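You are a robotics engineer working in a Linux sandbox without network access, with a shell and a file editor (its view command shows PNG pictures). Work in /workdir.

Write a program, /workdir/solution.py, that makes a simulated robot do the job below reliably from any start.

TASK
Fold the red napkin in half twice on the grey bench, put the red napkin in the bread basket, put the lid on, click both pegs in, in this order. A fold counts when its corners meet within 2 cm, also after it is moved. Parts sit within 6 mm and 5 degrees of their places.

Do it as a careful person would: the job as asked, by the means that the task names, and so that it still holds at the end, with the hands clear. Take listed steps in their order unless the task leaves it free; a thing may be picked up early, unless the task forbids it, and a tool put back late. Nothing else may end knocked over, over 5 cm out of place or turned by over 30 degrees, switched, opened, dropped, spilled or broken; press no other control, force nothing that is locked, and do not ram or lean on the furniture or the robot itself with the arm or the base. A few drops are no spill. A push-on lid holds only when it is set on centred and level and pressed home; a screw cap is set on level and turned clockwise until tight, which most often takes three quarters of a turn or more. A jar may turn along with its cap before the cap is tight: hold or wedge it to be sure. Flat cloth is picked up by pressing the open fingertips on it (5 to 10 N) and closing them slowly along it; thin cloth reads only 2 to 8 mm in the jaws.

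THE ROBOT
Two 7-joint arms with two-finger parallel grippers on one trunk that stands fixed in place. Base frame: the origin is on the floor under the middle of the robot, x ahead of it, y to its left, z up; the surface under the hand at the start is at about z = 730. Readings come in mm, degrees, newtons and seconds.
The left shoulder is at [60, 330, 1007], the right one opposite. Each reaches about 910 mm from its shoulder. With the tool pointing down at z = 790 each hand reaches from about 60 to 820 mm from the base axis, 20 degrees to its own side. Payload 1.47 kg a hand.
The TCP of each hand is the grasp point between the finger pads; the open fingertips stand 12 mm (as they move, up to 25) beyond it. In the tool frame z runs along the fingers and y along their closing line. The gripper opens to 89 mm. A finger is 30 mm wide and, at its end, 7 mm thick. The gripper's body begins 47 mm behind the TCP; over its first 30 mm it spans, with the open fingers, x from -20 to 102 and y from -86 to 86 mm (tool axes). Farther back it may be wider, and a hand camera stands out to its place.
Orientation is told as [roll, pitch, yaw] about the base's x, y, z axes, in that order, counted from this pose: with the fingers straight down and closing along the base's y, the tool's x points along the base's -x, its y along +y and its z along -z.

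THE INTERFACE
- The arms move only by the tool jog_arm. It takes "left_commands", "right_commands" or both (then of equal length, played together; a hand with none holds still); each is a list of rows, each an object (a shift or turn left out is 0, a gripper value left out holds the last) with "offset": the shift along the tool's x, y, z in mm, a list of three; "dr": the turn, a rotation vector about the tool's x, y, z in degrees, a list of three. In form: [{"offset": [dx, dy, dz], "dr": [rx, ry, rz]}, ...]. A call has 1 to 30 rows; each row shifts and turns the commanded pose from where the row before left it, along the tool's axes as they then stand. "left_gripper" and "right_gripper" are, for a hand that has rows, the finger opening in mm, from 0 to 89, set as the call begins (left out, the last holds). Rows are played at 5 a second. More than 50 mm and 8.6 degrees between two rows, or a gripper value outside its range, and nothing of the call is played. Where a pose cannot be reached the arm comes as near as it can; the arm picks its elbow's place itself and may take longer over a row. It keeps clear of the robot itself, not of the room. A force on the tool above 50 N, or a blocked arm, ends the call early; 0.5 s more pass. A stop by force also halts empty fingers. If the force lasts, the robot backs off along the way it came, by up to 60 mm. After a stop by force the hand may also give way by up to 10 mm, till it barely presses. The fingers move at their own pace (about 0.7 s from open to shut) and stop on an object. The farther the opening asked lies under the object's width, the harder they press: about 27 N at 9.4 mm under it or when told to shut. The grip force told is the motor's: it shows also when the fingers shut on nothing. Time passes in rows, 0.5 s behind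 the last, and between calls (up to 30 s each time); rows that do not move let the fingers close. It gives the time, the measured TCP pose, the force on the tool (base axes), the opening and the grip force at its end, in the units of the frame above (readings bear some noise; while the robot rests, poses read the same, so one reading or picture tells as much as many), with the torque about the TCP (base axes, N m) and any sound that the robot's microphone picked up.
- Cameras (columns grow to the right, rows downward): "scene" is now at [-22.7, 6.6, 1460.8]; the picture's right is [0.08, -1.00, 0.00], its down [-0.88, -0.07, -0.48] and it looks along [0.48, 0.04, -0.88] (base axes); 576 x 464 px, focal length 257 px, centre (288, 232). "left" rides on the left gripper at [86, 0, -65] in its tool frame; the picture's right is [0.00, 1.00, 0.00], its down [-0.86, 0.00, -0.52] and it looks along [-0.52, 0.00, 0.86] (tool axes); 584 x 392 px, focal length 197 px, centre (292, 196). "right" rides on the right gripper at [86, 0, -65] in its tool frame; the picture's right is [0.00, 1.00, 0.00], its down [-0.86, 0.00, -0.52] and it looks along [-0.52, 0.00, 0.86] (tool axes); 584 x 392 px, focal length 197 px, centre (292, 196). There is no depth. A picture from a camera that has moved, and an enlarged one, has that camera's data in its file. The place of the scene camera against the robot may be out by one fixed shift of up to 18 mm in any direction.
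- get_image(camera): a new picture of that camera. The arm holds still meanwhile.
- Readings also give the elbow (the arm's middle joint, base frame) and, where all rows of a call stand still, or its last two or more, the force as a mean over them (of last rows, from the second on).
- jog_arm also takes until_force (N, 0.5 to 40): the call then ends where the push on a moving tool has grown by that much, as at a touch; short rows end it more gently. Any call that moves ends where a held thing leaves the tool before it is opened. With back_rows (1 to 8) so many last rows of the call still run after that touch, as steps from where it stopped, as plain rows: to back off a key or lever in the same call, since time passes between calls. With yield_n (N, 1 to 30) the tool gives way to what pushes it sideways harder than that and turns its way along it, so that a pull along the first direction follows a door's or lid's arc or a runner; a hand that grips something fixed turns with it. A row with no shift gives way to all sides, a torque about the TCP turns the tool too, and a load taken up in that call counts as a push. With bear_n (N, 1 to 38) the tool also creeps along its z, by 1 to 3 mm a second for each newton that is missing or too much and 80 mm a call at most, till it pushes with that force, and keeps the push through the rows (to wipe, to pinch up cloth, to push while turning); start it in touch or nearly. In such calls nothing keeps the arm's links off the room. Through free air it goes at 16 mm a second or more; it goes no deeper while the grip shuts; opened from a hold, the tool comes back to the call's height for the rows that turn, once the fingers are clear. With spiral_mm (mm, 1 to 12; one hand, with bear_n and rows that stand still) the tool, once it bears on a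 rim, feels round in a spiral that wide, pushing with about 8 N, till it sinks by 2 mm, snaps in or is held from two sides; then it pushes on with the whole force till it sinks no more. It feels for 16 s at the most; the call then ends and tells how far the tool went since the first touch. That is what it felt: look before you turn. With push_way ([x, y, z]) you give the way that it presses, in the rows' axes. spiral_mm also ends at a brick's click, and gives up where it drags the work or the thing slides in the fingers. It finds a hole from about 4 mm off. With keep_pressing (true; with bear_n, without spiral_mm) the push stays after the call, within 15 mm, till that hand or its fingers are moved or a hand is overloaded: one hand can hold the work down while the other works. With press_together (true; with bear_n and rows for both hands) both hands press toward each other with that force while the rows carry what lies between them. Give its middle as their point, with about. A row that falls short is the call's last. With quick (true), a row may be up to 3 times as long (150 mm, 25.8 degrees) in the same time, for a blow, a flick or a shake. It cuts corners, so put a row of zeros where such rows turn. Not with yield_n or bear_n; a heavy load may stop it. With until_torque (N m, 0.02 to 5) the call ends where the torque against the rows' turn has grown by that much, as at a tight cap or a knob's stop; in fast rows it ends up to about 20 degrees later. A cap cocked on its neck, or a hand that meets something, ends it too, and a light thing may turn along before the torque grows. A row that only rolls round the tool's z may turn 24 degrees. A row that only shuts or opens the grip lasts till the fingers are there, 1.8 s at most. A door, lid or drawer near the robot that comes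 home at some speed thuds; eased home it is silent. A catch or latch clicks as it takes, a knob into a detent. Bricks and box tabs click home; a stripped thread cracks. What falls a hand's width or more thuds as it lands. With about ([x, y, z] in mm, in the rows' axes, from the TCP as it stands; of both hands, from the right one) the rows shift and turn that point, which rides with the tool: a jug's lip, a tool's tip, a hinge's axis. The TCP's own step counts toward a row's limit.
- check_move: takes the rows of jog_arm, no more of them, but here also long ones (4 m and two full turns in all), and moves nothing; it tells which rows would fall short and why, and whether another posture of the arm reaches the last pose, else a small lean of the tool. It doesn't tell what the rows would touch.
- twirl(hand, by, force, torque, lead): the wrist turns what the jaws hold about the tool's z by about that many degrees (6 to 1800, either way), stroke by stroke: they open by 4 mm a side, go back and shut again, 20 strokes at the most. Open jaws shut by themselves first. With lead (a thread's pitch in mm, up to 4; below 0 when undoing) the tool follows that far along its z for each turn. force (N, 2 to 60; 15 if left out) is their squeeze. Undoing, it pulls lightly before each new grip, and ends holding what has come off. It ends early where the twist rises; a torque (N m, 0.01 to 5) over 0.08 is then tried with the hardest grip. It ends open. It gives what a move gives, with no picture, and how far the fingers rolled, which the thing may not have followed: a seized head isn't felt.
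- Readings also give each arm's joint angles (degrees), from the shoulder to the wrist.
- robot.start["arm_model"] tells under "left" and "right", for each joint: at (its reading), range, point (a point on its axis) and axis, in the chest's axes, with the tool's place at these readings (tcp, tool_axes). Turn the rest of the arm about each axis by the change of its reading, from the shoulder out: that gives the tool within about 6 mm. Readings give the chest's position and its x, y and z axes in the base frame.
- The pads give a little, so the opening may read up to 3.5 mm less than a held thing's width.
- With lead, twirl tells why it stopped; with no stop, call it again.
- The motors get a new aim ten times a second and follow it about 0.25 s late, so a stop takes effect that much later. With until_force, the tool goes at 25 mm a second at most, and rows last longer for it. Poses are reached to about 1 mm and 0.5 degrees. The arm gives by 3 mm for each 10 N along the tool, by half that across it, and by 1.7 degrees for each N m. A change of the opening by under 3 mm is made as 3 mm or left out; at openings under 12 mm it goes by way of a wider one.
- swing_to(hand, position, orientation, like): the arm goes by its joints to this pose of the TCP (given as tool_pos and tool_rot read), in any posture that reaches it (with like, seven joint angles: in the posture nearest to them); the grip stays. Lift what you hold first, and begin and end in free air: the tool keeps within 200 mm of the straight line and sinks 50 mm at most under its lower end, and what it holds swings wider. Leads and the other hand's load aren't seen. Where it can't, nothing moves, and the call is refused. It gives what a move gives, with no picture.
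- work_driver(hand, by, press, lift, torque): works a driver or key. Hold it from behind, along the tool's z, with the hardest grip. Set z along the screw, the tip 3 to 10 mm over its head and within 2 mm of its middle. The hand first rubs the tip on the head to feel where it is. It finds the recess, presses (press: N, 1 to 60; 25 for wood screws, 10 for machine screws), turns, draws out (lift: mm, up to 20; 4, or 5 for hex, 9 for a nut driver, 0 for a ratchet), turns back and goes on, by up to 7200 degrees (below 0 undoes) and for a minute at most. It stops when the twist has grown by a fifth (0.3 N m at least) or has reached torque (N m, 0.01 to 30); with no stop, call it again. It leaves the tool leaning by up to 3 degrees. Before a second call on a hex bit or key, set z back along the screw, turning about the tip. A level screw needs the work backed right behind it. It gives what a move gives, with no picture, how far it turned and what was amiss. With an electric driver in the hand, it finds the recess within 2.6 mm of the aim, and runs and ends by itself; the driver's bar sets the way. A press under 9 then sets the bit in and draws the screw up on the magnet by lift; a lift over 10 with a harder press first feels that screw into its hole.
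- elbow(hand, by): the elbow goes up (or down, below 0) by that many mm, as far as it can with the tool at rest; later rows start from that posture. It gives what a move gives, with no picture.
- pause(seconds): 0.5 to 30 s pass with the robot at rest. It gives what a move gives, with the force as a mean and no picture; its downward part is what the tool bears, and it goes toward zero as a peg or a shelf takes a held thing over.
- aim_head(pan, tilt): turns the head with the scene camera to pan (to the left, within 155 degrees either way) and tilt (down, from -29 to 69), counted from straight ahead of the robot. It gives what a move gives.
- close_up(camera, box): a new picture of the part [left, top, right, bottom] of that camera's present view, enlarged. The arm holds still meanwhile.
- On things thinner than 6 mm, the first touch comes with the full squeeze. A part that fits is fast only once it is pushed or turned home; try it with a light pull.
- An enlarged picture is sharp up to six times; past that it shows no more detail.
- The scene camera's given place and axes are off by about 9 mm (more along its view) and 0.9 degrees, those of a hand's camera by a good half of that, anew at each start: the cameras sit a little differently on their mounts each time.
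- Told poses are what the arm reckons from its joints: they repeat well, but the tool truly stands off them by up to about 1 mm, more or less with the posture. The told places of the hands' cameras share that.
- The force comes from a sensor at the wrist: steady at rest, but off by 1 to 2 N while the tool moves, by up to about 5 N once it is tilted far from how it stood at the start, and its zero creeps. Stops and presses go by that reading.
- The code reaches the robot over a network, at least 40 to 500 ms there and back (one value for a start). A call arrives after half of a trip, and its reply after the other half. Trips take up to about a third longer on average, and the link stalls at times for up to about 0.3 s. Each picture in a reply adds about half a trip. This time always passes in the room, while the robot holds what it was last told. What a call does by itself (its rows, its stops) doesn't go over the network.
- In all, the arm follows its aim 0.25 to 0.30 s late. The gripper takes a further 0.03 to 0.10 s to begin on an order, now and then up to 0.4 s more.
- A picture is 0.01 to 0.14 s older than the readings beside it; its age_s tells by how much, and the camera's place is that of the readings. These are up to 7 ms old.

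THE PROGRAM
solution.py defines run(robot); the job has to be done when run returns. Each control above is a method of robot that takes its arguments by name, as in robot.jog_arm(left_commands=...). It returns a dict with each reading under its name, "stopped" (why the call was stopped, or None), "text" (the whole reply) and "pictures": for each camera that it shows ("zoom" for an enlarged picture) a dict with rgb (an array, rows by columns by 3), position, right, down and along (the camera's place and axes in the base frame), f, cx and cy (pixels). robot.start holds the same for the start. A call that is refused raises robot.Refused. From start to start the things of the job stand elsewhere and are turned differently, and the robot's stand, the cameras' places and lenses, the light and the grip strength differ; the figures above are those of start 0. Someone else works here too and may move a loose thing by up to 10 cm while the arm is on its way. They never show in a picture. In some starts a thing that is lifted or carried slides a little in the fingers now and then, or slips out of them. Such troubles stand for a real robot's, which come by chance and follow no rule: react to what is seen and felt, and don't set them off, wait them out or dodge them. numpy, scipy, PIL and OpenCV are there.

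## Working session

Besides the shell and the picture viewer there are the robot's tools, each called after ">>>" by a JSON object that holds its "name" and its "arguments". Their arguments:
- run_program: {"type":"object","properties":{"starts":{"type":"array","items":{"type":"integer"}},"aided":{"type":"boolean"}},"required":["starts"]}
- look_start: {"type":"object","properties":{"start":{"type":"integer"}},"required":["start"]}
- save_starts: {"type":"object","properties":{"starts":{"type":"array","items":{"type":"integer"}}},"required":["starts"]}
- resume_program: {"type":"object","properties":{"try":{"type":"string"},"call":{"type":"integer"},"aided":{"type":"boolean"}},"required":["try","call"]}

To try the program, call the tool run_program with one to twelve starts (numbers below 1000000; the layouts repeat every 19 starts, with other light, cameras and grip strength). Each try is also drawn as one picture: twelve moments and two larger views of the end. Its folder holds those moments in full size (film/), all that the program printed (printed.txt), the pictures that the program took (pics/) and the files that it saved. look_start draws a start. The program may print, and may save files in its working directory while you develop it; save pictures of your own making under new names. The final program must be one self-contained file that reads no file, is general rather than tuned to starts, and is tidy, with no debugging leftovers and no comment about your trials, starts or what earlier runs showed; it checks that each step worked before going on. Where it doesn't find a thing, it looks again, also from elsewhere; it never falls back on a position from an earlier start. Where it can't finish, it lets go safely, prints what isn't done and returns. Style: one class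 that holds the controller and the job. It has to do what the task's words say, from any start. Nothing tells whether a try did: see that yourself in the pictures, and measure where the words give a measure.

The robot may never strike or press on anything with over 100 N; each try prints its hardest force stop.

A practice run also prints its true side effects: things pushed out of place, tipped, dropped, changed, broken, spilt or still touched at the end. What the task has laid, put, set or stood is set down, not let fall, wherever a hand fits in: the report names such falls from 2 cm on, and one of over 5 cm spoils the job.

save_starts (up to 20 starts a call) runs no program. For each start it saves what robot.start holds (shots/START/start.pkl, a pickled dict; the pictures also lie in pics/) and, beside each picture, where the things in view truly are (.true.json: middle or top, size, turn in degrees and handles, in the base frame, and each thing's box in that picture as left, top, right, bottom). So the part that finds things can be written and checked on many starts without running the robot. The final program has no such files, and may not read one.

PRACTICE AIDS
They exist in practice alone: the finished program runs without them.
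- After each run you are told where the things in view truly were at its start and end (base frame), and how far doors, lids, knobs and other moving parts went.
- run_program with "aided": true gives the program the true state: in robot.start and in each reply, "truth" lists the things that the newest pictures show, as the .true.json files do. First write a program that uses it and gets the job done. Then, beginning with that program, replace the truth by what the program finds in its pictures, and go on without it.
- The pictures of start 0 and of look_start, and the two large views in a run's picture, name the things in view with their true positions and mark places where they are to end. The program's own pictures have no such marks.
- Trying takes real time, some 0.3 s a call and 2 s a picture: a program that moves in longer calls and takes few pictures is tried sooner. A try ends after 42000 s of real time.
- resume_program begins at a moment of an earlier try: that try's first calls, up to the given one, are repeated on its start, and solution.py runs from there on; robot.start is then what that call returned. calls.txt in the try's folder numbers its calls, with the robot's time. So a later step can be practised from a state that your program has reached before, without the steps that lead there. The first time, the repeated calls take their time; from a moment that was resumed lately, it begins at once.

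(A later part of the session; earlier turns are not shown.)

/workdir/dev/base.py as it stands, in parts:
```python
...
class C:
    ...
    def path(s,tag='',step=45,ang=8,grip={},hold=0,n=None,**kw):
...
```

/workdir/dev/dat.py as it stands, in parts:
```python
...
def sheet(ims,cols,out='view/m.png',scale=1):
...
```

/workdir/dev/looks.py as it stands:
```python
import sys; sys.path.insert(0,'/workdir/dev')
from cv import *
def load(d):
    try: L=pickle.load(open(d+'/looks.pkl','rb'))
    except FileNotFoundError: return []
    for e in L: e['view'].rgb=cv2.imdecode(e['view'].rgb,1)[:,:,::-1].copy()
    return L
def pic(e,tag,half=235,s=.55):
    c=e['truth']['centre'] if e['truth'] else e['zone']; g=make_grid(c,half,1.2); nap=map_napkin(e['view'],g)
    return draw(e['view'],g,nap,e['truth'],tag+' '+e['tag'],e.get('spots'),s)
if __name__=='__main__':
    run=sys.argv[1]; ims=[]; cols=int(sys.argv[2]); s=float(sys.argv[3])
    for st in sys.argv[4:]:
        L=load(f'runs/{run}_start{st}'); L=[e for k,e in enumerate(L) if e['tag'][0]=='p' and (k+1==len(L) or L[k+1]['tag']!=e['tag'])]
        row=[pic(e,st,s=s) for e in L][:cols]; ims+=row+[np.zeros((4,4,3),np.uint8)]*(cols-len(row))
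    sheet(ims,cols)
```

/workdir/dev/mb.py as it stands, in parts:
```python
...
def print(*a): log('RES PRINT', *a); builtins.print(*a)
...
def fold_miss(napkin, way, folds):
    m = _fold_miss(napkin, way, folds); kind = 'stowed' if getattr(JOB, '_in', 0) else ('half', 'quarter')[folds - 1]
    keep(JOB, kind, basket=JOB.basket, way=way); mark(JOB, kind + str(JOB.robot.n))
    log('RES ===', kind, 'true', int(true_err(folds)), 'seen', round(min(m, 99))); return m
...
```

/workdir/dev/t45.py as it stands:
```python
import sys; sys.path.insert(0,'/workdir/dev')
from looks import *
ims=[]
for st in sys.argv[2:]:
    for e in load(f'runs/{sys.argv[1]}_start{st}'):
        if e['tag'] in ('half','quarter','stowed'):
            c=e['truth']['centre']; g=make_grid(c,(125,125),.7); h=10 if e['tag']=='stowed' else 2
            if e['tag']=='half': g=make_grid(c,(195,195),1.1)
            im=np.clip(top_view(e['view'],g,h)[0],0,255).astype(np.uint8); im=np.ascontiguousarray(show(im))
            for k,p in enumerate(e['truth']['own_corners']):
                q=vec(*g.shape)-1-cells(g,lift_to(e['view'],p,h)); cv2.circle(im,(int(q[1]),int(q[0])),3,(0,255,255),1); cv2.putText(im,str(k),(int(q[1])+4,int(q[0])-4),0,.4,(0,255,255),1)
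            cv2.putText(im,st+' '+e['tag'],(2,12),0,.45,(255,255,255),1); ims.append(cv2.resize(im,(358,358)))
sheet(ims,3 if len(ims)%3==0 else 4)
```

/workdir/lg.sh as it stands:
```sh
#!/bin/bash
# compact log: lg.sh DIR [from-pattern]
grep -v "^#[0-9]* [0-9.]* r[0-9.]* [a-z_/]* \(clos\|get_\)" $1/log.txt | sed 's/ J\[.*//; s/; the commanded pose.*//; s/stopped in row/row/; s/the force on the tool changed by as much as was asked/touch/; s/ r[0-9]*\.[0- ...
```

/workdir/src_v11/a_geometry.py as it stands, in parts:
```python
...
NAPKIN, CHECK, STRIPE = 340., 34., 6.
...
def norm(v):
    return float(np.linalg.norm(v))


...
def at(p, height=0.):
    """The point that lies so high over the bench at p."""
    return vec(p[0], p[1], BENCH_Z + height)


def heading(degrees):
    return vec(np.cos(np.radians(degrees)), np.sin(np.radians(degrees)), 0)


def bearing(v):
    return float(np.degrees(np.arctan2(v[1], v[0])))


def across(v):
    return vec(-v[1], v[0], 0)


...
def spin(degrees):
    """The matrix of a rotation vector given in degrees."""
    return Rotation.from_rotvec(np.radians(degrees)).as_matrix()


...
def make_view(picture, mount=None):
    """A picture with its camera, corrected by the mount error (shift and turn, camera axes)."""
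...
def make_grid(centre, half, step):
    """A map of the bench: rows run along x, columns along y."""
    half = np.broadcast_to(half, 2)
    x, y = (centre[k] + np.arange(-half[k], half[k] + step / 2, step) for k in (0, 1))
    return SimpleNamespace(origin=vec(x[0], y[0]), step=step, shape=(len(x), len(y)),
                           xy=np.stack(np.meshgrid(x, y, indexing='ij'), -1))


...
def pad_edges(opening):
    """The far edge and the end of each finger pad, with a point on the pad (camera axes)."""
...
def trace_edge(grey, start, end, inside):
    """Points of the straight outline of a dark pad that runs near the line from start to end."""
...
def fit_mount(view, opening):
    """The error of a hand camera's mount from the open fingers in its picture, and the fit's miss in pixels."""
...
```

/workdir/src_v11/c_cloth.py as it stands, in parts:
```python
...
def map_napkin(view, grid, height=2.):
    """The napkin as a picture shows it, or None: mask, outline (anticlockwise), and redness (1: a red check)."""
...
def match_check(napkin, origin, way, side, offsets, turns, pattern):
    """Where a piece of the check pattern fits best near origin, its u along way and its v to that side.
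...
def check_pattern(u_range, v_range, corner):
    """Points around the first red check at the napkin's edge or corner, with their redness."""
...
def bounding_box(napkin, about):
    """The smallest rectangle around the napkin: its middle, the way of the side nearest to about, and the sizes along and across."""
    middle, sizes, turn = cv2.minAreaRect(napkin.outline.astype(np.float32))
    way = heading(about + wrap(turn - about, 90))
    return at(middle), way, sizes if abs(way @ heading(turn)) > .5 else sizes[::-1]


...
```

```bash
cd /workdir; cat > dev/t47.py <<'EOF'
import sys; sys.path.insert(0,'/workdir/dev')
from looks import *
D=pickle.load(open('dev/folded.pkl','rb'))
def feats(nap,open_way):
    centre, way, sizes = bounding_box(nap, bearing(open_way))
    corner=centre + (sizes[0] * way + sizes[1] * across(way)) / 2
    pattern=check_pattern((6,74),(6,74),False)
    fit, origin, w = match_check(nap, corner, -way, 1, [np.arange(-3, 26, 1.5)] * 2, range(-9, 10, 3), pattern)
    cross=check_pattern((8,54),(8,54),False)
    F=np.zeros((4,4)); S=np.zeros((4,4))
    for i in range(4):
        for j in range(4):
            p=origin+CHECK*(i*w+j*across(w))
            F[i,j],o,_=match_check(nap,p,w,1,[np.arange(-9,9.1,1.5)]*2,range(-9,10,3),cross); S[i,j]=norm(o-p)
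    return fit,F,S
for e in D:
    if e['tag']!=sys.argv[1]: continue
    e['view'].rgb=cv2.imdecode(e['view'].rgb,1)[:,:,::-1].copy()
    st=e['tag']=='stowed'
    nap=map_napkin(e['view'],make_grid(at(e['truth']['centre']),190,1.2),10. if st else 2.)
    Q=np.array(e['truth']['own_corners']); true=spatial.distance.pdist(Q).max()
    way=e.get('way',heading(0))
    fit,F,S=feats(nap,way)
    print('%-8s true %3d seen %3d fit %.2f | open row %.2f col %.2f corner %.2f all %.2f | shift %4.1f | z'%(e['name'],true,min(99,fold_miss(nap,way,2)),fit,F[0].min(),F[:,0].min(),F[0,0],F.min(),S.max()),(Q[:,2]-730).astype(int), 'top',int(e['truth']['top_z']-730))
EOF
python3 dev/t47.py stowed
```

```text
104_19   true  10 seen  10 fit 0.91 | open row 0.92 col 0.98 corner 0.98 all 0.88 | shift  6.7 | z [7 6 5 7] top 32
112_44   true  11 seen  10 fit 0.96 | open row 0.93 col 0.97 corner 0.97 all 0.91 | shift  7.6 | z [6 5 5 7] top 34
112_45   true  16 seen  13 fit 0.98 | open row 0.88 col 0.98 corner 0.98 all 0.88 | shift  6.2 | z [ 5  5  8 20] top 39
112_49   true   9 seen   6 fit 0.97 | open row 0.97 col 0.98 corner 0.98 all 0.97 | shift  3.4 | z [5 6 5 5] top 26
112_50   true  13 seen   7 fit 0.94 | open row 0.93 col 0.96 corner 0.96 all 0.80 | shift  9.1 | z [5 5 6 8] top 33
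112_51   true  50 seen  64 fit 0.80 | open row 0.91 col 0.24 corner 0.91 all 0.24 | shift  9.6 | z [8 5 5 8] top 27
116_54   true  33 seen  12 fit 0.59 | open row 0.33 col 0.50 corner 0.50 all 0.33 | shift 11.7 | z [5 5 5 9] top 30
116_55   true  32 seen  18 fit 0.73 | open row 0.72 col 0.41 corner 0.72 all 0.41 | shift  9.1 | z [ 5 13 15 20] top 29
116_60   true  31 seen  11 fit 0.98 | open row 0.87 col 0.98 corner 0.99 all 0.87 | shift  8.1 | z [5 5 5 6] top 35
116_63   true  19 seen  14 fit 0.96 | open row 0.93 col 0.96 corner 0.97 all 0.75 | shift  9.1 | z [ 5 16 15 15] top 23
117_43   true  10 seen  11 fit 0.96 | open row 0.96 col 0.79 corner 0.97 all 0.53 | shift  9.1 | z [6 6 5 7] top 41
117_48   true   9 seen   8 fit 0.97 | open row 0.97 col 0.88 corner 0.97 all 0.70 | shift  6.2 | z [5 9 8 6] top 40
118_69   true  18 seen  14 fit 0.96 | open row 0.95 col 0.61 corner 0.97 all 0.61 | shift  8.7 | z [5 5 5 7] top 33
118_75   true   8 seen   8 fit 0.96 | open row 0.96 col 0.97 corner 0.97 all 0.96 | shift  4.5 | z [ 5 11  7  5] top 16
118_78   true  10 seen   5 fit 0.97 | open row 0.98 col 0.95 corner 0.98 all 0.88 | shift  7.5 | z [5 5 5 7] top 33
129_81   true  16 seen   5 fit 0.99 | open row 0.98 col 0.96 corner 0.99 all 0.91 | shift  3.4 | z [ 5  5  5 10] top 33
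129_83   true   6 seen   7 fit 0.98 | open row 0.98 col 0.96 corner 0.99 all 0.96 | shift  3.4 | z [6 6 5 8] top 21
129_85   true  17 seen   9 fit 0.98 | open row 0.98 col 0.93 corner 0.98 all 0.90 | shift  6.0 | z [ 5 10  8  5] top 31
129_86   true   9 seen   8 fit 0.96 | open row 0.97 col 0.94 corner 0.98 all 0.86 | shift  9.0 | z [5 9 8 5] top 35
129_89   true  10 seen   6 fit 0.98 | open row 0.98 col 0.97 corner 0.99 all 0.94 | shift  4.5 | z [6 5 6 6] top 22
129_90   true   9 seen   4 fit 0.97 | open row 0.98 col 0.95 corner 0.98 all 0.95 | shift  3.4 | z [10  5  5 13] top 20
130_100  true  11 seen   4 fit 0.98 | open row 0.98 col 0.97 corner 0.98 all 0.97 | shift  3.4 | z [5 5 5 6] top 19
130_101  true  10 seen  11 fit 0.94 | open row 0.93 col 0.93 corner 0.93 all 0.93 | shift  3.0 | z [5 7 6 5] top 21
130_102  true   7 seen   3 fit 0.97 | open row 0.97 col 0.97 corner 0.98 all 0.96 | shift  3.4 | z [ 5 12  9  5] top 21
130_103  true  37 seen  18 fit 0.97 | open row 0.68 col 0.95 corner 0.98 all 0.41 | shift 12.7 | z [ 7  6  5 11] top 28
130_110  true  69 seen   7 fit 0.74 | open row 0.72 col 0.84 corner 0.84 all 0.72 | shift  7.6 | z [ 5  5  5 26] top 42
130_92   true   6 seen   5 fit 0.99 | open row 0.98 col 0.98 corner 0.99 all 0.97 | shift  1.5 | z [5 5 5 7] top 20
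130_93   true  20 seen  17 fit 0.98 | open row 0.97 col 0.96 corner 0.99 all 0.89 | shift  8.7 | z [ 5 15  7  5] top 24
130_96   true  16 seen   3 fit 0.96 | open row 0.97 col 0.90 corner 0.97 all 0.90 | shift  7.5 | z [12  7  5 18] top 23
130_97   true   9 seen   6 fit 0.98 | open row 0.97 col 0.97 corner 0.97 all 0.95 | shift  4.7 | z [ 5 14  6  5] top 22
130_98   true  10 seen   8 fit 0.97 | open row 0.97 col 0.96 corner 0.97 all 0.96 | shift  3.4 | z [8 9 5 5] top 19
130_99   true   8 seen   4 fit 0.97 | open row 0.97 col 0.97 corner 0.97 all 0.96 | shift  4.5 | z [12 11  6 13] top 21
```

```bash
cd /workdir; python3 dev/t47.py quarter | sort -k3 -n | cut -c1-130
```

```text
117_48   true   7 seen   4 fit 0.97 | open row 0.97 col 0.98 corner 0.99 all 0.97 | shift  3.0 | z [1 5 4 1] top 14
117_48   true   8 seen   4 fit 0.96 | open row 0.98 col 0.98 corner 0.99 all 0.96 | shift  3.0 | z [1 5 4 1] top 13
117_48   true   8 seen   5 fit 0.97 | open row 0.97 col 0.97 corner 0.98 all 0.97 | shift  3.4 | z [1 5 4 1] top 13
117_48   true   8 seen   6 fit 0.97 | open row 0.97 col 0.98 corner 0.99 all 0.97 | shift  3.0 | z [1 5 4 1] top 14
117_48   true   8 seen   7 fit 0.96 | open row 0.98 col 0.97 corner 0.98 all 0.96 | shift  5.4 | z [1 5 4 1] top 16
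130_98   true   8 seen   7 fit 0.95 | open row 0.98 col 0.97 corner 0.99 all 0.97 | shift  3.4 | z [2 3 1 1] top 14
112_49   true   9 seen   8 fit 0.96 | open row 0.97 col 0.96 corner 0.98 all 0.96 | shift  3.4 | z [1 2 1 1] top 16
117_48   true   9 seen   5 fit 0.97 | open row 0.97 col 0.90 corner 0.99 all 0.74 | shift  6.2 | z [1 5 4 1] top 25
130_92   true   9 seen  11 fit 0.96 | open row 0.96 col 0.96 corner 0.98 all 0.96 | shift  3.4 | z [1 1 1 1] top 18
112_43   true  10 seen   6 fit 0.95 | open row 0.97 col 0.95 corner 0.97 all 0.95 | shift  2.1 | z [1 1 1 6] top 17
116_54   true  10 seen   7 fit 0.97 | open row 0.97 col 0.97 corner 0.98 all 0.96 | shift  3.0 | z [3 2 2 6] top 17
117_43   true  10 seen   7 fit 0.96 | open row 0.96 col 0.97 corner 0.98 all 0.95 | shift  3.4 | z [1 1 1 3] top 19
117_43   true  10 seen   7 fit 0.97 | open row 0.98 col 0.96 corner 0.98 all 0.95 | shift  3.4 | z [1 1 1 3] top 16
129_81   true  10 seen  10 fit 0.96 | open row 0.97 col 0.97 corner 0.99 all 0.97 | shift  3.0 | z [1 1 1 5] top 17
129_90   true  10 seen   8 fit 0.97 | open row 0.97 col 0.96 corner 0.97 all 0.96 | shift  3.4 | z [3 1 1 8] top 16
130_101  true  10 seen   8 fit 0.95 | open row 0.95 col 0.95 corner 0.95 all 0.95 | shift  2.1 | z [1 3 2 1] top 15
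130_93   true  10 seen  10 fit 0.97 | open row 0.97 col 0.97 corner 0.97 all 0.97 | shift  2.1 | z [1 9 3 1] top 15
130_99   true  10 seen   9 fit 0.96 | open row 0.97 col 0.97 corner 0.98 all 0.97 | shift  2.1 | z [7 6 1 6] top 16
116_54   true  11 seen  10 fit 0.96 | open row 0.93 col 0.96 corner 0.97 all 0.85 | shift  9.5 | z [2 1 2 5] top 27
129_87   true  11 seen   5 fit 0.95 | open row 0.97 col 0.97 corner 0.98 all 0.97 | shift  3.4 | z [1 6 5 1] top 15
130_97   true  11 seen   6 fit 0.97 | open row 0.96 col 0.96 corner 0.97 all 0.96 | shift  2.1 | z [ 1 10  1  1] top 16
112_47   true  12 seen   9 fit 0.97 | open row 0.97 col 0.98 corner 0.98 all 0.97 | shift  3.4 | z [ 1 11  1  1] top 18
112_50   true  12 seen   7 fit 0.95 | open row 0.96 col 0.96 corner 0.96 all 0.96 | shift  3.0 | z [1 1 2 2] top 17
116_54   true  12 seen  11 fit 0.95 | open row 0.85 col 0.96 corner 0.96 all 0.79 | shift 10.1 | z [3 2 2 5] top 19
105_19   true  13 seen   5 fit 0.97 | open row 0.97 col 0.98 corner 0.99 all 0.97 | shift  3.0 | z [2 1 1 3] top 16
112_51   true  13 seen  11 fit 0.97 | open row 0.96 col 0.96 corner 0.96 all 0.96 | shift  3.4 | z [2 1 2 6] top 17
116_56   true  13 seen   8 fit 0.96 | open row 0.83 col 0.97 corner 0.98 all 0.59 | shift  9.5 | z [1 3 2 2] top 20
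116_63   true  13 seen   7 fit 0.97 | open row 0.96 col 0.96 corner 0.96 all 0.96 | shift  3.4 | z [ 1  9 11 12] top 15
129_85   true  13 seen  13 fit 0.95 | open row 0.96 col 0.96 corner 0.97 all 0.96 | shift  4.2 | z [1 5 5 1] top 15
129_86   true  13 seen   7 fit 0.96 | open row 0.95 col 0.96 corner 0.96 all 0.95 | shift  3.0 | z [1 7 4 1] top 16
104_19   true  14 seen   4 fit 0.96 | open row 0.98 col 0.97 corner 0.98 all 0.97 | shift  3.4 | z [3 2 1 4] top 13
112_44   true  14 seen   8 fit 0.98 | open row 0.98 col 0.98 corner 0.99 all 0.97 | shift  2.1 | z [2 1 1 3] top 17
116_56   true  14 seen   6 fit 0.95 | open row 0.97 col 0.97 corner 0.97 all 0.96 | shift  4.7 | z [1 2 1 1] top 16
116_63   true  14 seen   9 fit 0.96 | open row 0.95 col 0.97 corner 0.97 all 0.94 | shift 10.1 | z [ 1 11 13 11] top 31
118_75   true  14 seen   9 fit 0.96 | open row 0.96 col 0.96 corner 0.96 all 0.96 | shift  2.1 | z [1 5 3 1] top 16
117_41   true  15 seen   8 fit 0.95 | open row 0.95 col 0.96 corner 0.97 all 0.95 | shift  2.1 | z [ 1 13  3  2] top 17
129_83   true  15 seen   6 fit 0.97 | open row 0.97 col 0.97 corner 0.98 all 0.97 | shift  3.4 | z [2 1 1 3] top 16
129_89   true  15 seen   7 fit 0.97 | open row 0.97 col 0.97 corner 0.97 all 0.97 | shift  2.1 | z [1 1 3 2] top 17
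130_103  true  15 seen   8 fit 0.95 | open row 0.96 col 0.96 corner 0.96 all 0.95 | shift  3.4 | z [ 4  2  1 10] top 17
130_110  true  15 seen  16 fit 0.97 | open row 0.96 col 0.97 corner 0.98 all 0.96 | shift  2.1 | z [1 1 1 3] top 21
112_45   true  16 seen   6 fit 0.97 | open row 0.98 col 0.98 corner 0.99 all 0.97 | shift  3.4 | z [ 1  1  4 16] top 16
116_55   true  16 seen   6 fit 0.97 | open row 0.97 col 0.97 corner 0.98 all 0.97 | shift  3.4 | z [ 1 10 10  6] top 16
116_60   true  16 seen   8 fit 0.96 | open row 0.97 col 0.98 corner 0.98 all 0.97 | shift  3.4 | z [2 1 1 1] top 18
117_41   true  16 seen  14 fit 0.96 | open row 0.96 col 0.96 corner 0.96 all 0.94 | shift  3.4 | z [ 1 12  3  2] top 17
117_41   true  16 seen  15 fit 0.96 | open row 0.96 col 0.97 corner 0.97 all 0.94 | shift  3.4 | z [ 1 12  3  2] top 17
112_51   true  17 seen  13 fit 0.97 | open row 0.97 col 0.97 corner 0.98 all 0.97 | shift  2.1 | z [1 1 1 8] top 20
117_41   true  17 seen  14 fit 0.95 | open row 0.95 col 0.96 corner 0.96 all 0.93 | shift  3.0 | z [ 1 12  3  3] top 18
117_41   true  17 seen  16 fit 0.96 | open row 0.96 col 0.96 corner 0.96 all 0.92 | shift  3.4 | z [ 1 12  3  2] top 19
118_69   true  17 seen  11 fit 0.97 | open row 0.95 col 0.97 corner 0.98 all 0.95 | shift  3.4 | z [1 1 1 2] top 16
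117_41   true  18 seen  13 fit 0.95 | open row 0.95 col 0.96 corner 0.96 all 0.93 | shift  3.4 | z [ 1 12  3  3] top 19
117_41   true  18 seen  17 fit 0.95 | open row 0.96 col 0.96 corner 0.96 all 0.94 | shift  4.5 | z [ 1 13  4  3] top 16
117_41   true  18 seen  17 fit 0.95 | open row 0.96 col 0.96 corner 0.97 all 0.91 | shift  4.5 | z [ 1 12  3  2] top 20
116_56   true  19 seen  14 fit 0.90 | open row 0.87 col 0.96 corner 0.96 all 0.34 | shift 12.7 | z [1 3 3 2] top 21
130_100  true  19 seen   8 fit 0.97 | open row 0.96 col 0.97 corner 0.97 all 0.96 | shift  3.4 | z [1 1 2 1] top 21
117_41   true  20 seen  16 fit 0.96 | open row 0.95 col 0.92 corner 0.96 all 0.84 | shift  4.2 | z [ 1 13  3  2] top 27
118_78   true  20 seen  13 fit 0.95 | open row 0.95 col 0.97 corner 0.97 all 0.95 | shift  3.0 | z [1 1 1 8] top 18
117_41   true  21 seen  14 fit 0.95 | open row 0.96 col 0.96 corner 0.97 all 0.96 | shift  3.0 | z [ 1 13  4  3] top 17
117_41   true  21 seen  16 fit 0.95 | open row 0.95 col 0.95 corner 0.97 all 0.84 | shift  4.7 | z [ 1 14  4  2] top 25
130_102  true  21 seen   7 fit 0.96 | open row 0.97 col 0.97 corner 0.97 all 0.96 | shift  3.4 | z [1 5 4 0] top 17
117_40   true  24 seen  26 fit 0.96 | open row 0.90 col 0.93 corner 0.98 all 0.90 | shift  6.2 | z [1 7 1 1] top 28
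116_62   true  25 seen  17 fit 0.95 | open row 0.91 col 0.95 corner 0.97 all 0.91 | shift  3.4 | z [ 7 13  1  2] top 29
112_43   true  26 seen  26 fit 0.90 | open row 0.94 col 0.92 corner 0.97 all 0.78 | shift  9.0 | z [1 1 2 6] top 19
112_41   true  27 seen  11 fit 0.94 | open row 0.96 col 0.96 corner 0.96 all 0.96 | shift  3.4 | z [ 1 19  8  2] top 19
116_61   true  30 seen   9 fit 0.95 | open row 0.95 col 0.96 corner 0.99 all 0.58 | shift  9.1 | z [ 1  1  1 26] top 26
118_70   true  30 seen  26 fit 0.96 | open row 0.93 col 0.96 corner 0.97 all 0.93 | shift  4.7 | z [ 1  8 10  1] top 27
116_61   true  31 seen  16 fit 0.98 | open row 0.93 col 0.94 corner 0.98 all 0.50 | shift  9.5 | z [ 1  1  4 22] top 22
116_61   true  31 seen  18 fit 0.99 | open row 0.90 col 0.91 corner 0.99 all 0.49 | shift  9.5 | z [ 1  1 13 22] top 22
118_67   true  32 seen  27 fit 0.96 | open row 0.93 col 0.96 corner 0.97 all 0.93 | shift  4.7 | z [1 6 8 1] top 28
116_61   true  35 seen   4 fit 0.97 | open row 0.98 col 0.98 corner 0.98 all 0.98 | shift  2.1 | z [ 1  1  2 26] top 26
130_96   true  37 seen   8 fit 0.93 | open row 0.95 col 0.96 corner 0.96 all 0.95 | shift  4.5 | z [ 5  1 11 12] top 17
116_55   true  38 seen  31 fit 0.95 | open row 0.97 col 0.97 corner 0.97 all 0.97 | shift  4.2 | z [1 7 4 1] top 18
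117_51   true  51 seen  48 fit 0.94 | open row 0.97 col 0.96 corner 0.98 all 0.96 | shift  6.4 | z [1 2 5 3] top 22
112_47   true  60 seen  64 fit 0.46 | open row 0.97 col 0.91 corner 0.97 all 0.64 | shift 12.7 | z [2 8 5 1] top 17
118_71   true  61 seen  73 fit 0.51 | open row 0.74 col 0.95 corner 0.96 all 0.66 | shift 12.7 | z [1 1 2 1] top 18
117_45   true  67 seen  60 fit 0.82 | open row 0.97 col 0.97 corner 0.98 all 0.95 | shift  6.4 | z [1 1 1 8] top 19
118_73   true  67 seen  69 fit 0.85 | open row 0.89 col 0.89 corner 0.89 all 0.89 | shift  8.7 | z [5 7 4 1] top 29
116_65   true 121 seen  99 fit 0.16 | open row 0.20 col 0.29 corner 0.29 all 0.20 | shift 11.7 | z [1 1 9 1] top 36
118_72   true 122 seen  64 fit 0.80 | open row 0.80 col 0.79 corner 0.97 all 0.79 | shift 10.8 | z [1 1 1 1] top 37
118_79   true 129 seen  99 fit 0.57 | open row 0.89 col 0.89 corner 0.97 all 0.89 | shift 12.7 | z [ 5  1  1 10] top 29
```

```bash
cd /workdir; python3 dev/t45.py 130 94; ./lg.sh runs/130_start94 200 | grep -n "fold_again\|ridge\|middle" | head -30; python3 - <<'EOF'
import pickle,glob,numpy as np,sys
sys.path.insert(0,'/workdir/dev')
from looks import *
for d in sorted(glob.glob('runs/130_*')):
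    f=glob.glob(d+'/state_half*.pkl')[0]; s=pickle.load(open(f,'rb'))
    print(d[-3:], {h:m.round(1).tolist() for h,m in s['mount'].items()})
    for e in load(d):
        if e['tag']=='half':
            nap=map_napkin(e['view'],make_grid(at(e['truth']['centre']),(290,250),1.2)); Q=np.array(e['truth']['own_corners'])
            c,w,sz=bounding_box(nap,60); print('     box',c[:2].round(),round(bearing(w)),np.round(sz),'true mid across %.1f'%((Q-c)@across(w)).mean(),'along',((Q-c)@w).round(), 'cam',e['view'].place.round())
EOF
```

```text
120:#121 277.6 advance_napkin/fold_again/travel left=14 right=14 leftG=22.0 rightG=47.0 l [535.3 3.4 774.6] y-120 l[ -7. -12.] F[-0.4, 0.3, -0.3] o22.4/0 r [ 469.8 -105.6 775.1] y59 l[ 7. 12.] F[0.0, 0.0,
121:RES middle call 122 t 278 sides 336 4 337 3 diag 335 338 open 0.52 top 10.0
122:RES === middle 10.0 true 11.1
123:#124 279.6 advance_napkin/fold_again left=4 l [524.5 9.5 738.5] y-120 l[ -7. -12.] F[0.0, 0.1, -0.3] o22.4/0
125:#126 282.8 fold_again/pinch_fold/pinch/press right=4 until_force=12 r [ 462.3 -101.5 734.5] y60 l[ 7. 12.] F[0.0, -0.3, 0.0] o46.9/0
127:#128 289.6 fold_again/pinch_fold/pinch/hold right=1 rightG=0.0 bear_n=12 r [464.2 -98.3 733.8] y60 l[ 7. 13.] F[-2.8, 1.2, 13.2][0.03, 0.19, -0.01] o5.0/3
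128:#129 290.5 advance_napkin/fold_again/pinch_fold/pinch right=1 r [462.7 -99.2 740.5] y60 l[ 8. 12.] F[0.0, -0.4, -0.5] o4.3/3
130:#130 292.4 advance_napkin/fold_again left=6 right=6 l [513.5 -8.9 740.2] y-120 l[ -7. -12.] F[-0.3, 0.0, -0.5] o22.4/0 r [ 451.3 -121.3 734.8] y60 l[ 7. 12.] F[0.4, -0.1, -0.2] o4.3/3
132:#133 293.9 advance_napkin/fold_again/hold left=1 leftG=0.0 l [513.6 -8.9 740.2] y-120 l[ -7. -12.] F[-0.5, 0.0, -0.4] o2.6/28
133:RES === ridge 4.3 2.6
135:#136 295.7 advance_napkin/fold_again/let_go/hold left=1 leftG=47.0 l [513.6 -8.8 740.2] y-120 l[ -7. -12.] F[-0.4, 0.1, -0.4] o46.9/0
136:#137 297.1 advance_napkin/fold_again/let_go left=4 l [513.3 -8.7 801.1] y-120 l[ -7. -12.] F[-0.4, 0.1, -0.3] o46.9/0
137:#138 298.4 advance_napkin/fold_again/unpinch right=2 until_force=6 r [ 451.3 -121. 733.6] y60 l[ 7. 12.] F[0.3, -0.3, 0.1] o2.3/28 > row 2 (right hand): touch
138:#139 299.4 advance_napkin/fold_again/unpinch/hold right=2 bear_n=10 r [ 451.3 -120.9 733.3] y59 l[ 7. 12.] F[-4.8, -1.8, 13.0][-0.11, 0.2, -0.02] o2.3/28
139:#140 301.5 advance_napkin/fold_again/unpinch/hold right=4 rightG=47.0 bear_n=10 r [ 453.2 -120.2 732.3] y60 l[ 7. 12.] F[-0.6, -1.1, 7.8][-0.05, 0.04, 0.01] o45.5/1
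140:RES PRINT Trying again: the ridge in the napkin was missed
295:#274 608.7 advance_napkin/fold_again/travel left=14 right=14 leftG=22.0 rightG=47.0 l [536.4 3.7 774.9] y-120 l[ -7. -12.] F[-0.8, 0.4, -1.0] o22.4/0 r [ 473. -106.6 774.9] y60 l[ 7. 12.] F[-0.5, -0.2
296:RES PRINT Trying again: the napkin's middle is not where it was seen
309:#290 635.1 advance_napkin/fold_again/travel left=14 right=14 leftG=22.0 rightG=47.0 l [539. 5.7 775.5] y-120 l[ -7. -12.] F[-0.7, 0.4, -0.9] o22.4/0 r [ 473.2 -105.8 775.3] y60 l[ 7. 12.] F[-0.6, -0.2
310:RES PRINT Trying again: the napkin's middle is not where it was seen
325:#308 668.6 advance_napkin/fold_again/travel left=14 right=14 leftG=22.0 rightG=47.0 l [536.6 4.7 774.9] y-120 l[ -7. -12.] F[-0.9, 0.5, -1.1] o22.4/0 r [ 472.9 -106.8 775. ] y60 l[ 7. 12.] F[-0.4, -0.
326:RES PRINT Trying again: the napkin's middle is not where it was seen
341:#326 701.1 advance_napkin/fold_again/travel left=14 right=14 leftG=22.0 rightG=47.0 l [538.9 5.1 775.8] y-120 l[ -7. -12.] F[-0.8, 0.5, -0.9] o22.4/0 r [ 473.8 -106.9 774.7] y60 l[ 7. 12.] F[-0.6, 0.2
342:RES middle call 327 t 701 sides 13 342 9 337 diag 338 342 open 0.51 top 15.0
343:RES === middle 12.9 true 8.3
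344:#329 703.0 advance_napkin/fold_again left=4 l [525.6 10.8 738.8] y-120 l[ -7. -12.] F[-1.0, 0.2, -1.1] o22.4/0
346:#331 706.3 fold_again/pinch_fold/pinch/press right=4 until_force=12 r [ 463.1 -100.4 733.5] y60 l[ 7. 12.] F[-0.5, 0.0, -0.3] o47.2/0
348:#333 713.6 fold_again/pinch_fold/pinch/hold right=1 rightG=0.0 bear_n=12 r [464.9 -98.3 734.3] y60 l[ 7. 12.] F[-3.6, 0.4, 11.3][-0.03, 0.04, -0.02] o4.0/3
349:#334 714.5 advance_napkin/fold_again/pinch_fold/pinch right=1 r [463.6 -99.3 739. ] y60 l[ 7. 12.] F[-0.5, -0.1, -0.6] o4.0/4
351:#335 716.4 advance_napkin/fold_again left=6 right=6 l [514.6 -7.7 740.5] y-120 l[ -7. -13.] F[-0.7, 0.4, -1.1] o22.4/0 r [ 452.3 -119.6 736.3] y60 l[ 7. 12.] F[-0.6, 0.1, -0.7] o4.0/4
100 {'left': [2.6, -0.2, 8.8, -0.5, 0.2, -0.0], 'right': [3.6, 2.6, 7.3, -0.2, -0.1, 0.1]}
     box [541.  -1.] 60 [175. 349.] true mid across 0.0 along [85. 77. 84. 84.] cam [ 474.  -11. 1202.]
101 {'left': [5.9, 0.3, 2.5, 0.0, -0.1, 0.3], 'right': [-2.6, 3.4, -1.5, 0.4, 0.2, 0.2]}
     box [429.  75.] 60 [177. 351.] true mid across 2.5 along [87. 81. 80. 81.] cam [ 435.   68. 1207.]
102 {'left': [-0.7, 1.1, 10.5, -0.2, -0.2, -0.0], 'right': [0.6, -0.6, 0.4, -0.1, -0.0, 0.2]}
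     box [474.  76.] 60 [176. 350.] true mid across -1.9 along [82. 82. 73. 63.] cam [ 469.   67. 1201.]
103 {'left': [0.9, 0.2, 1.0, 0.4, 0.1, 0.3], 'right': [0.3, 0.4, 10.2, 0.2, 0.2, 0.6]}
     box [636. -71.] 60 [176. 349.] true mid across -0.4 along [84. 82. 85. 75.] cam [ 557.  -71. 1200.]
110 {'left': [1.5, 4.9, 1.5, 0.1, 0.4, -0.2], 'right': [-2.3, 0.3, 9.2, -0.1, -0.1, 0.1]}
     box [541. -18.] 60 [174. 356.] true mid across 1.0 along [85. 80. 73. 79.] cam [ 458.  -28. 1211.]
t92 {'left': [1.3, 2.6, -1.9, 0.1, 0.1, 0.1], 'right': [2.4, 1.6, 13.3, 0.6, -0.0, -0.2]}
     box [519.   7.] 60 [175. 347.] true mid across -2.1 along [85. 80. 84. 86.] cam [ 461.   -1. 1213.]
t93 {'left': [-7.5, -0.9, 10.5, 0.2, 0.1, 0.2], 'right': [-2.9, -2.1, -5.3, 0.9, -0.3, 0.3]}
     box [428.   5.] 60 [177. 348.] true mid across 1.8 along [85. 83. 78. 83.] cam [ 418.   -2. 1200.]
t94 {'left': [0.0, 0.0, 0.0, 0.0, 0.0, 0.0], 'right': [-1.6, 4.3, 12.5, -0.2, -0.4, 0.2]}
     box [505. -45.] 60 [176. 351.] true mid across 11.3 along [85. 90. 87. 85.] cam [ 419.  -42. 1210.]
     box [491. -63.] 60 [176. 324.] true mid across 7.7 along [90. 92. 89. 91.] cam [ 393.  -64. 1210.]
     box [508. -46.] 60 [177. 351.] true mid across 8.7 along [86. 86. 80. 89.] cam [ 418.  -43. 1211.]
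     box [508. -46.] 60 [177. 351.] true mid across 8.9 along [85. 86. 80. 89.] cam [ 414.  -46. 1209.]
     box [509. -45.] 60 [177. 351.] true mid across 8.9 along [85. 86. 79. 88.] cam [ 415.  -48. 1209.]
     box [508. -45.] 60 [177. 351.] true mid across 8.4 along [86. 86. 79. 88.] cam [ 425.  -37. 1210.]
     box [491. -61.] 61 [179. 317.] true mid across 4.5 along [90. 94. 87. 92.] cam [ 404.  -58. 1210.]
     box [504. -44.] 60 [175. 354.] true mid across 7.0 along [88. 85. 78. 89.] cam [ 418.  -43. 1211.]
     box [504. -43.] 60 [174. 355.] true mid across 6.8 along [88. 85. 79. 89.] cam [ 420.  -45. 1211.]
     box [494. -64.] 58 [178. 322.] true mid across 11.4 along [86. 83. 85. 93.] cam [ 409.  -49. 1210.]
t96 {'left': [4.4, -6.2, 6.8, -0.3, 0.6, 0.4], 'right': [0.5, -3.3, 1.5, 0.3, -0.3, 0.5]}
     box [473. -13.] 61 [174. 348.] true mid across -3.8 along [70. 82. 84. 77.] cam [ 436.  -17. 1202.]
t97 {'left': [-2.4, 1.2, 2.5, 0.1, -0.3, 0.1], 'right': [3.4, -1.2, 6.0, 0.0, -0.4, 0.1]}
     box [517.  -1.] 60 [176. 348.] true mid across 0.2 along [86. 86. 87. 67.] cam [ 456.   -7. 1206.]
t98 {'left': [3.2, -2.5, -1.4, 0.3, 0.2, -0.5], 'right': [2.7, 1.0, -6.9, 0.3, -0.9, -0.3]}
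     box [429. -18.] 61 [177. 347.] true mid across -0.4 along [75. 78. 83. 77.] cam [ 406.  -24. 1211.]
t99 {'left': [-7.9, 4.1, -1.2, -0.2, -0.4, -0.4], 'right': [-5.7, -0.3, 1.5, 0.7, 0.0, -0.3]}
     box [497. 112.] 60 [176. 349.] true mid across -2.2 along [83. 80. 82. 86.] cam [ 491.  102. 1212.]
```

View /workdir/view/m.png

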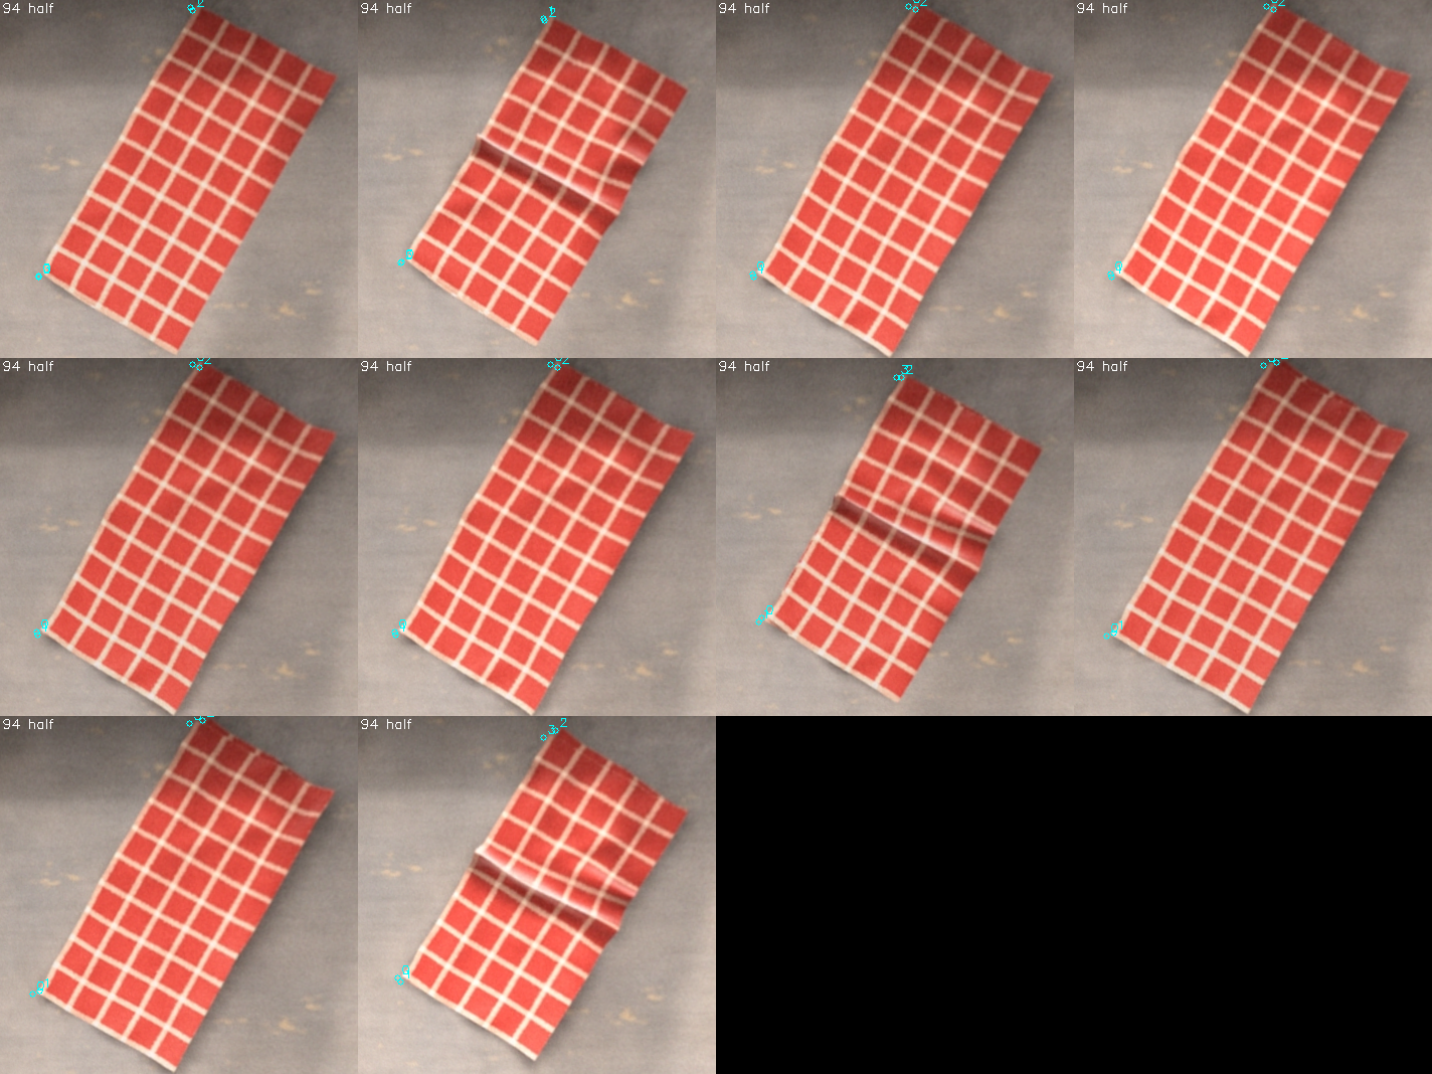

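```bash
cd /workdir; grep -h -A1 "RES === ridge" runs/1[0-9][0-9]_*/log.txt | grep -v "^--" | grep -v "^#" | head -0; for d in runs/11[6-9]_* runs/12*_* runs/130_*; do grep -h "=== drawn\|=== ridge\|=== shut" $d/log.txt 2>/dev/null | sed 's/RES === //; s/ top.*//' | paste - - - ; done | sort -k11 -n | awk '{print $0}' | cut -c1-100; ls runs/130_start94/pics | head -20; ./lg.sh runs/130_start94 160 | head -12
```

```text
drawn T 16 2 B 12 0	ridge 4.0 2.9	shut T 32 1 B 31 0
drawn T 18 -2 B 17 -6	ridge 4.0 2.9	shut T 34 0 B 35 -2
drawn T 20 2 B 18 -3	ridge 3.7 3.2	shut T 38 3 B 32 1
drawn T 21 2 B 10 0	ridge 2.7 3.4	shut T 37 1 B 25 1
drawn T 22 0 B 21 0	ridge 4.0 2.7	shut T 32 0 B 33 1
drawn T 23 -1 B 14 -7	ridge 3.6 2.0	shut T 33 -1 B 16 -6
drawn T 23 -5 B 16 -1	ridge 4.0 2.6	shut T 40 -1 B 31 2
drawn T 23 0 B 16 -3	ridge 3.3 3.7	shut T 35 1 B 27 0
drawn T 23 2 B 21 -1	ridge 2.8 3.1	shut T 36 0 B 34 -3
drawn T 25 -3 B 20 -2	ridge 3.2 2.9	shut T 36 0 B 30 0
drawn T 25 0 B 20 0	ridge 4.0 3.2	shut T 35 1 B 28 1
drawn T 25 1 B 22 3	ridge 3.5 3.5	shut T 29 0 B 27 1
drawn T 25 5 B 16 -2	ridge 2.8 2.8	shut T 39 6 B 28 0
drawn T 26 -1 B 26 0	ridge 2.8 3.2	shut T 30 -1 B 30 0
drawn T 26 0 B 21 -3	ridge 4.1 3.3	shut T 31 1 B 30 0
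drawn T 27 0 B 21 1	ridge 2.7 3.2	shut T 34 -3 B 28 0
drawn T 28 1 B 28 0	ridge 2.7 3.2	shut T 31 0 B 31 -1
drawn T 28 1 B 39 -4	ridge 3.6 3.2	shut T 36 -1 B 45 -6
drawn T 28 2 B 25 2	ridge 2.8 3.2	shut T 33 0 B 30 0
drawn T 29 4 B 26 0	ridge 3.1 3.1	shut T 37 1 B 33 -2
drawn T 30 0 B 29 1	ridge 4.3 2.6	shut T 35 0 B 33 0
drawn T 30 1 B 26 -2	ridge 2.9 4.0	shut T 34 2 B 29 0
drawn T 31 0 B 28 -4	ridge 4.0 3.7	shut T 34 0 B 33 -2
drawn T 31 2 B 29 -2	ridge 3.7 13.6	shut T 51 -7 B 48 -11
drawn T 31 5 B 26 0	ridge 3.3 3.3	shut T 35 3 B 29 0
drawn T 32 -3 B 29 -8	ridge 3.1 3.1	shut T 37 -1 B 37 -4
drawn T 32 -3 B 30 -8	ridge 3.1 13.9	shut T 47 -8 B 44 -12
drawn T 34 0 B 30 -4	ridge 3.1 3.1	shut T 65 -9 B 39 -4
drawn T 35 2 B 32 -2	ridge 2.8 13.3	shut T 54 -6 B 50 -11
drawn T 35 5 B 31 0	ridge 2.8 3.1	shut T 43 1 B 37 -2
drawn T 36 0 B 33 -4	ridge 2.5 10.8	shut T 53 -4 B 46 -11
ridge 2.7 2.7	shut T 38 0 B 31 1	
ridge 2.8 3.7		
ridge 2.9 12.3		
ridge 2.9 2.9	shut T 37 2 B 29 0	
ridge 2.9 3.2		
ridge 2.9 4.0	ridge 2.9 2.0	
ridge 3.0 3.0		
ridge 3.1 10.1		
ridge 3.1 10.9	ridge 3.1 2.3	ridge 3.1 12.5
ridge 3.1 12.2	ridge 3.1 3.1	
ridge 3.2 2.1		
ridge 3.2 2.8	shut T 75 3 B 42 0	
ridge 3.2 3.2		
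ridge 3.3 12.0	shut T 54 -6 B 62 -15	
ridge 3.5 12.8	shut T 47 -8 B 41 -10	
ridge 3.5 2.3	ridge 3.5 2.3	
ridge 3.5 2.9	ridge 3.5 3.5	
ridge 3.5 2.9	shut T 41 4 B 32 -1	
ridge 3.6 2.3	ridge 3.6 2.6	
ridge 3.6 3.6		
ridge 3.6 3.6		
ridge 3.7 12.4	shut T 64 -8 B 60 -12	
ridge 3.7 2.8		
ridge 3.9 3.5		
ridge 4.0 3.3	shut T 66 0 B 38 0	
ridge 4.1 11.6	ridge 4.1 11.9	
ridge 4.1 4.1	shut T 75 -9 B 71 -9	
ridge 4.3 4.0		
000_left.json
000_left.png
000_right.json
000_right.png
000_scene.json
000_scene.png
001_left.json
001_left.png
002_right.json
002_right.png
003_zoom.json
003_zoom.png
005_zoom.json
005_zoom.png
007_zoom.json
007_zoom.png
010_zoom.json
010_zoom.png
012_zoom.json
012_zoom.png

#4 2.3 recover/calibrate left=4 l [ 430. 124.5 1023.8] y-0 F[0.1, 0.0, -0.1] o88.8/0
#6 4.2 recover/calibrate left=4 l [ 404.7 164.4 1034. ] y0 F[0.1, 0.1, 0.1] o88.8/0
#8 6.0 recover/calibrate left=4 l [ 379.6 204.6 1043.1] y0 F[0.0, 0.0, 0.2] o88.8/0
#10 7.9 recover/calibrate left=4 l [ 355. 245. 1053.6] y0 F[-0.1, -0.1, 0.0] o88.8/0
#12 9.8 recover/calibrate left=4 l [ 329.5 284.5 1063.4] y0 F[0.1, 0.0, 0.0] o88.8/0
#14 11.7 recover/straighten left=3 l [ 380.7 330.4 1079.7] y0 F[-0.1, 0.0, 0.2] o88.8/0
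#15 16.2 recover/straighten swin hand=left position=[380.0, 330.0, 1105.0] orientation=[0, 0, 200] like=[5, -10, 0, 120, 0, 70, 0] l [ 379.6 330.5 1080.3] y-160
#16 17.9 recover/straighten right=4 r [ 379.4 -329.9 1080.1] y0 F[-0.2, -0.2, -0.1] o88.8/0
#17 22.1 recover/straighten swin hand=right position=[380.0, -330.0, 1105.0] orientation=[0, 0, 160] like=[5, -10, 0, 120, 0, 70, 0] r [ 380.1 -329.9 1080.5] y1
#18 25.3 recover/survey/travel left=13 right=13 l [ 439. 539.5 1128.8] y-90 F[0.3, -0.1, 0.0] o88.8/0 r [ 439.9 -400.5 1129.4] y90 F[-0.1, 0.0, 0.0] o88.8/0
#21 29.3 recover/survey/travel left=14 l [ 441. 129.7 1130.1] y-90 F[0.1, 0.1, 0.2] o88.8/0
```

```bash
cd /workdir; cat > dev/t48.py <<'EOF'
import sys; sys.path.insert(0,'/workdir/dev')
from looks import *
from PIL import Image
def pview(f):
    j=json.load(open(f.replace('.png','.json'))); j['rgb']=np.array(Image.open(f).convert('RGB')); return j
ims=[]
for f in sys.argv[1:]:
    j=pview(f)
    if 'f' not in j: print(j.keys())
    v=make_view(j); m,miss=fit_mount(v,88.8); print(f,m.round(1),miss)
    edges=pad_edges(88.8); d=(edges-m[:3])@spin(m[3:]); px=v.centre+v.f*d[...,:2]/d[...,2:]
    grey=ndimage.gaussian_filter(v.rgb.mean(2),1.); im=np.ascontiguousarray((255*(v.rgb/255.)**.6).astype(np.uint8))
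    for line in px:
        cv2.line(im,tuple(line[0].astype(int).tolist()),tuple(line[1].astype(int).tolist()),(255,0,0),1)
        T=trace_edge(grey,*line); print('   ',len(T))
        for p in T: cv2.circle(im,(int(p[0]),int(p[1])),1,(0,255,0),-1)
    ims.append(im)
sheet(ims,2)
EOF
python3 dev/t48.py runs/130_start94/pics/0{03,05,07,10}_zoom.png 2>&1 | tail -30
```

```text
runs/130_start94/pics/003_zoom.png [-2.7 -3.   1.8  0.3  0.1 -0.2] inf
    40
    41
    32
    6
runs/130_start94/pics/005_zoom.png [-1.7 -2.9  1.5  0.2 -0.2  0.1] inf
    41
    36
    39
    14
runs/130_start94/pics/007_zoom.png [-2.5 -3.   1.8  0.2  0.1 -0.1] inf
    41
    35
    37
    16
runs/130_start94/pics/010_zoom.png [-2.2 -3.   1.6  0.2 -0.  -0.1] inf
    41
    35
    36
    21
```

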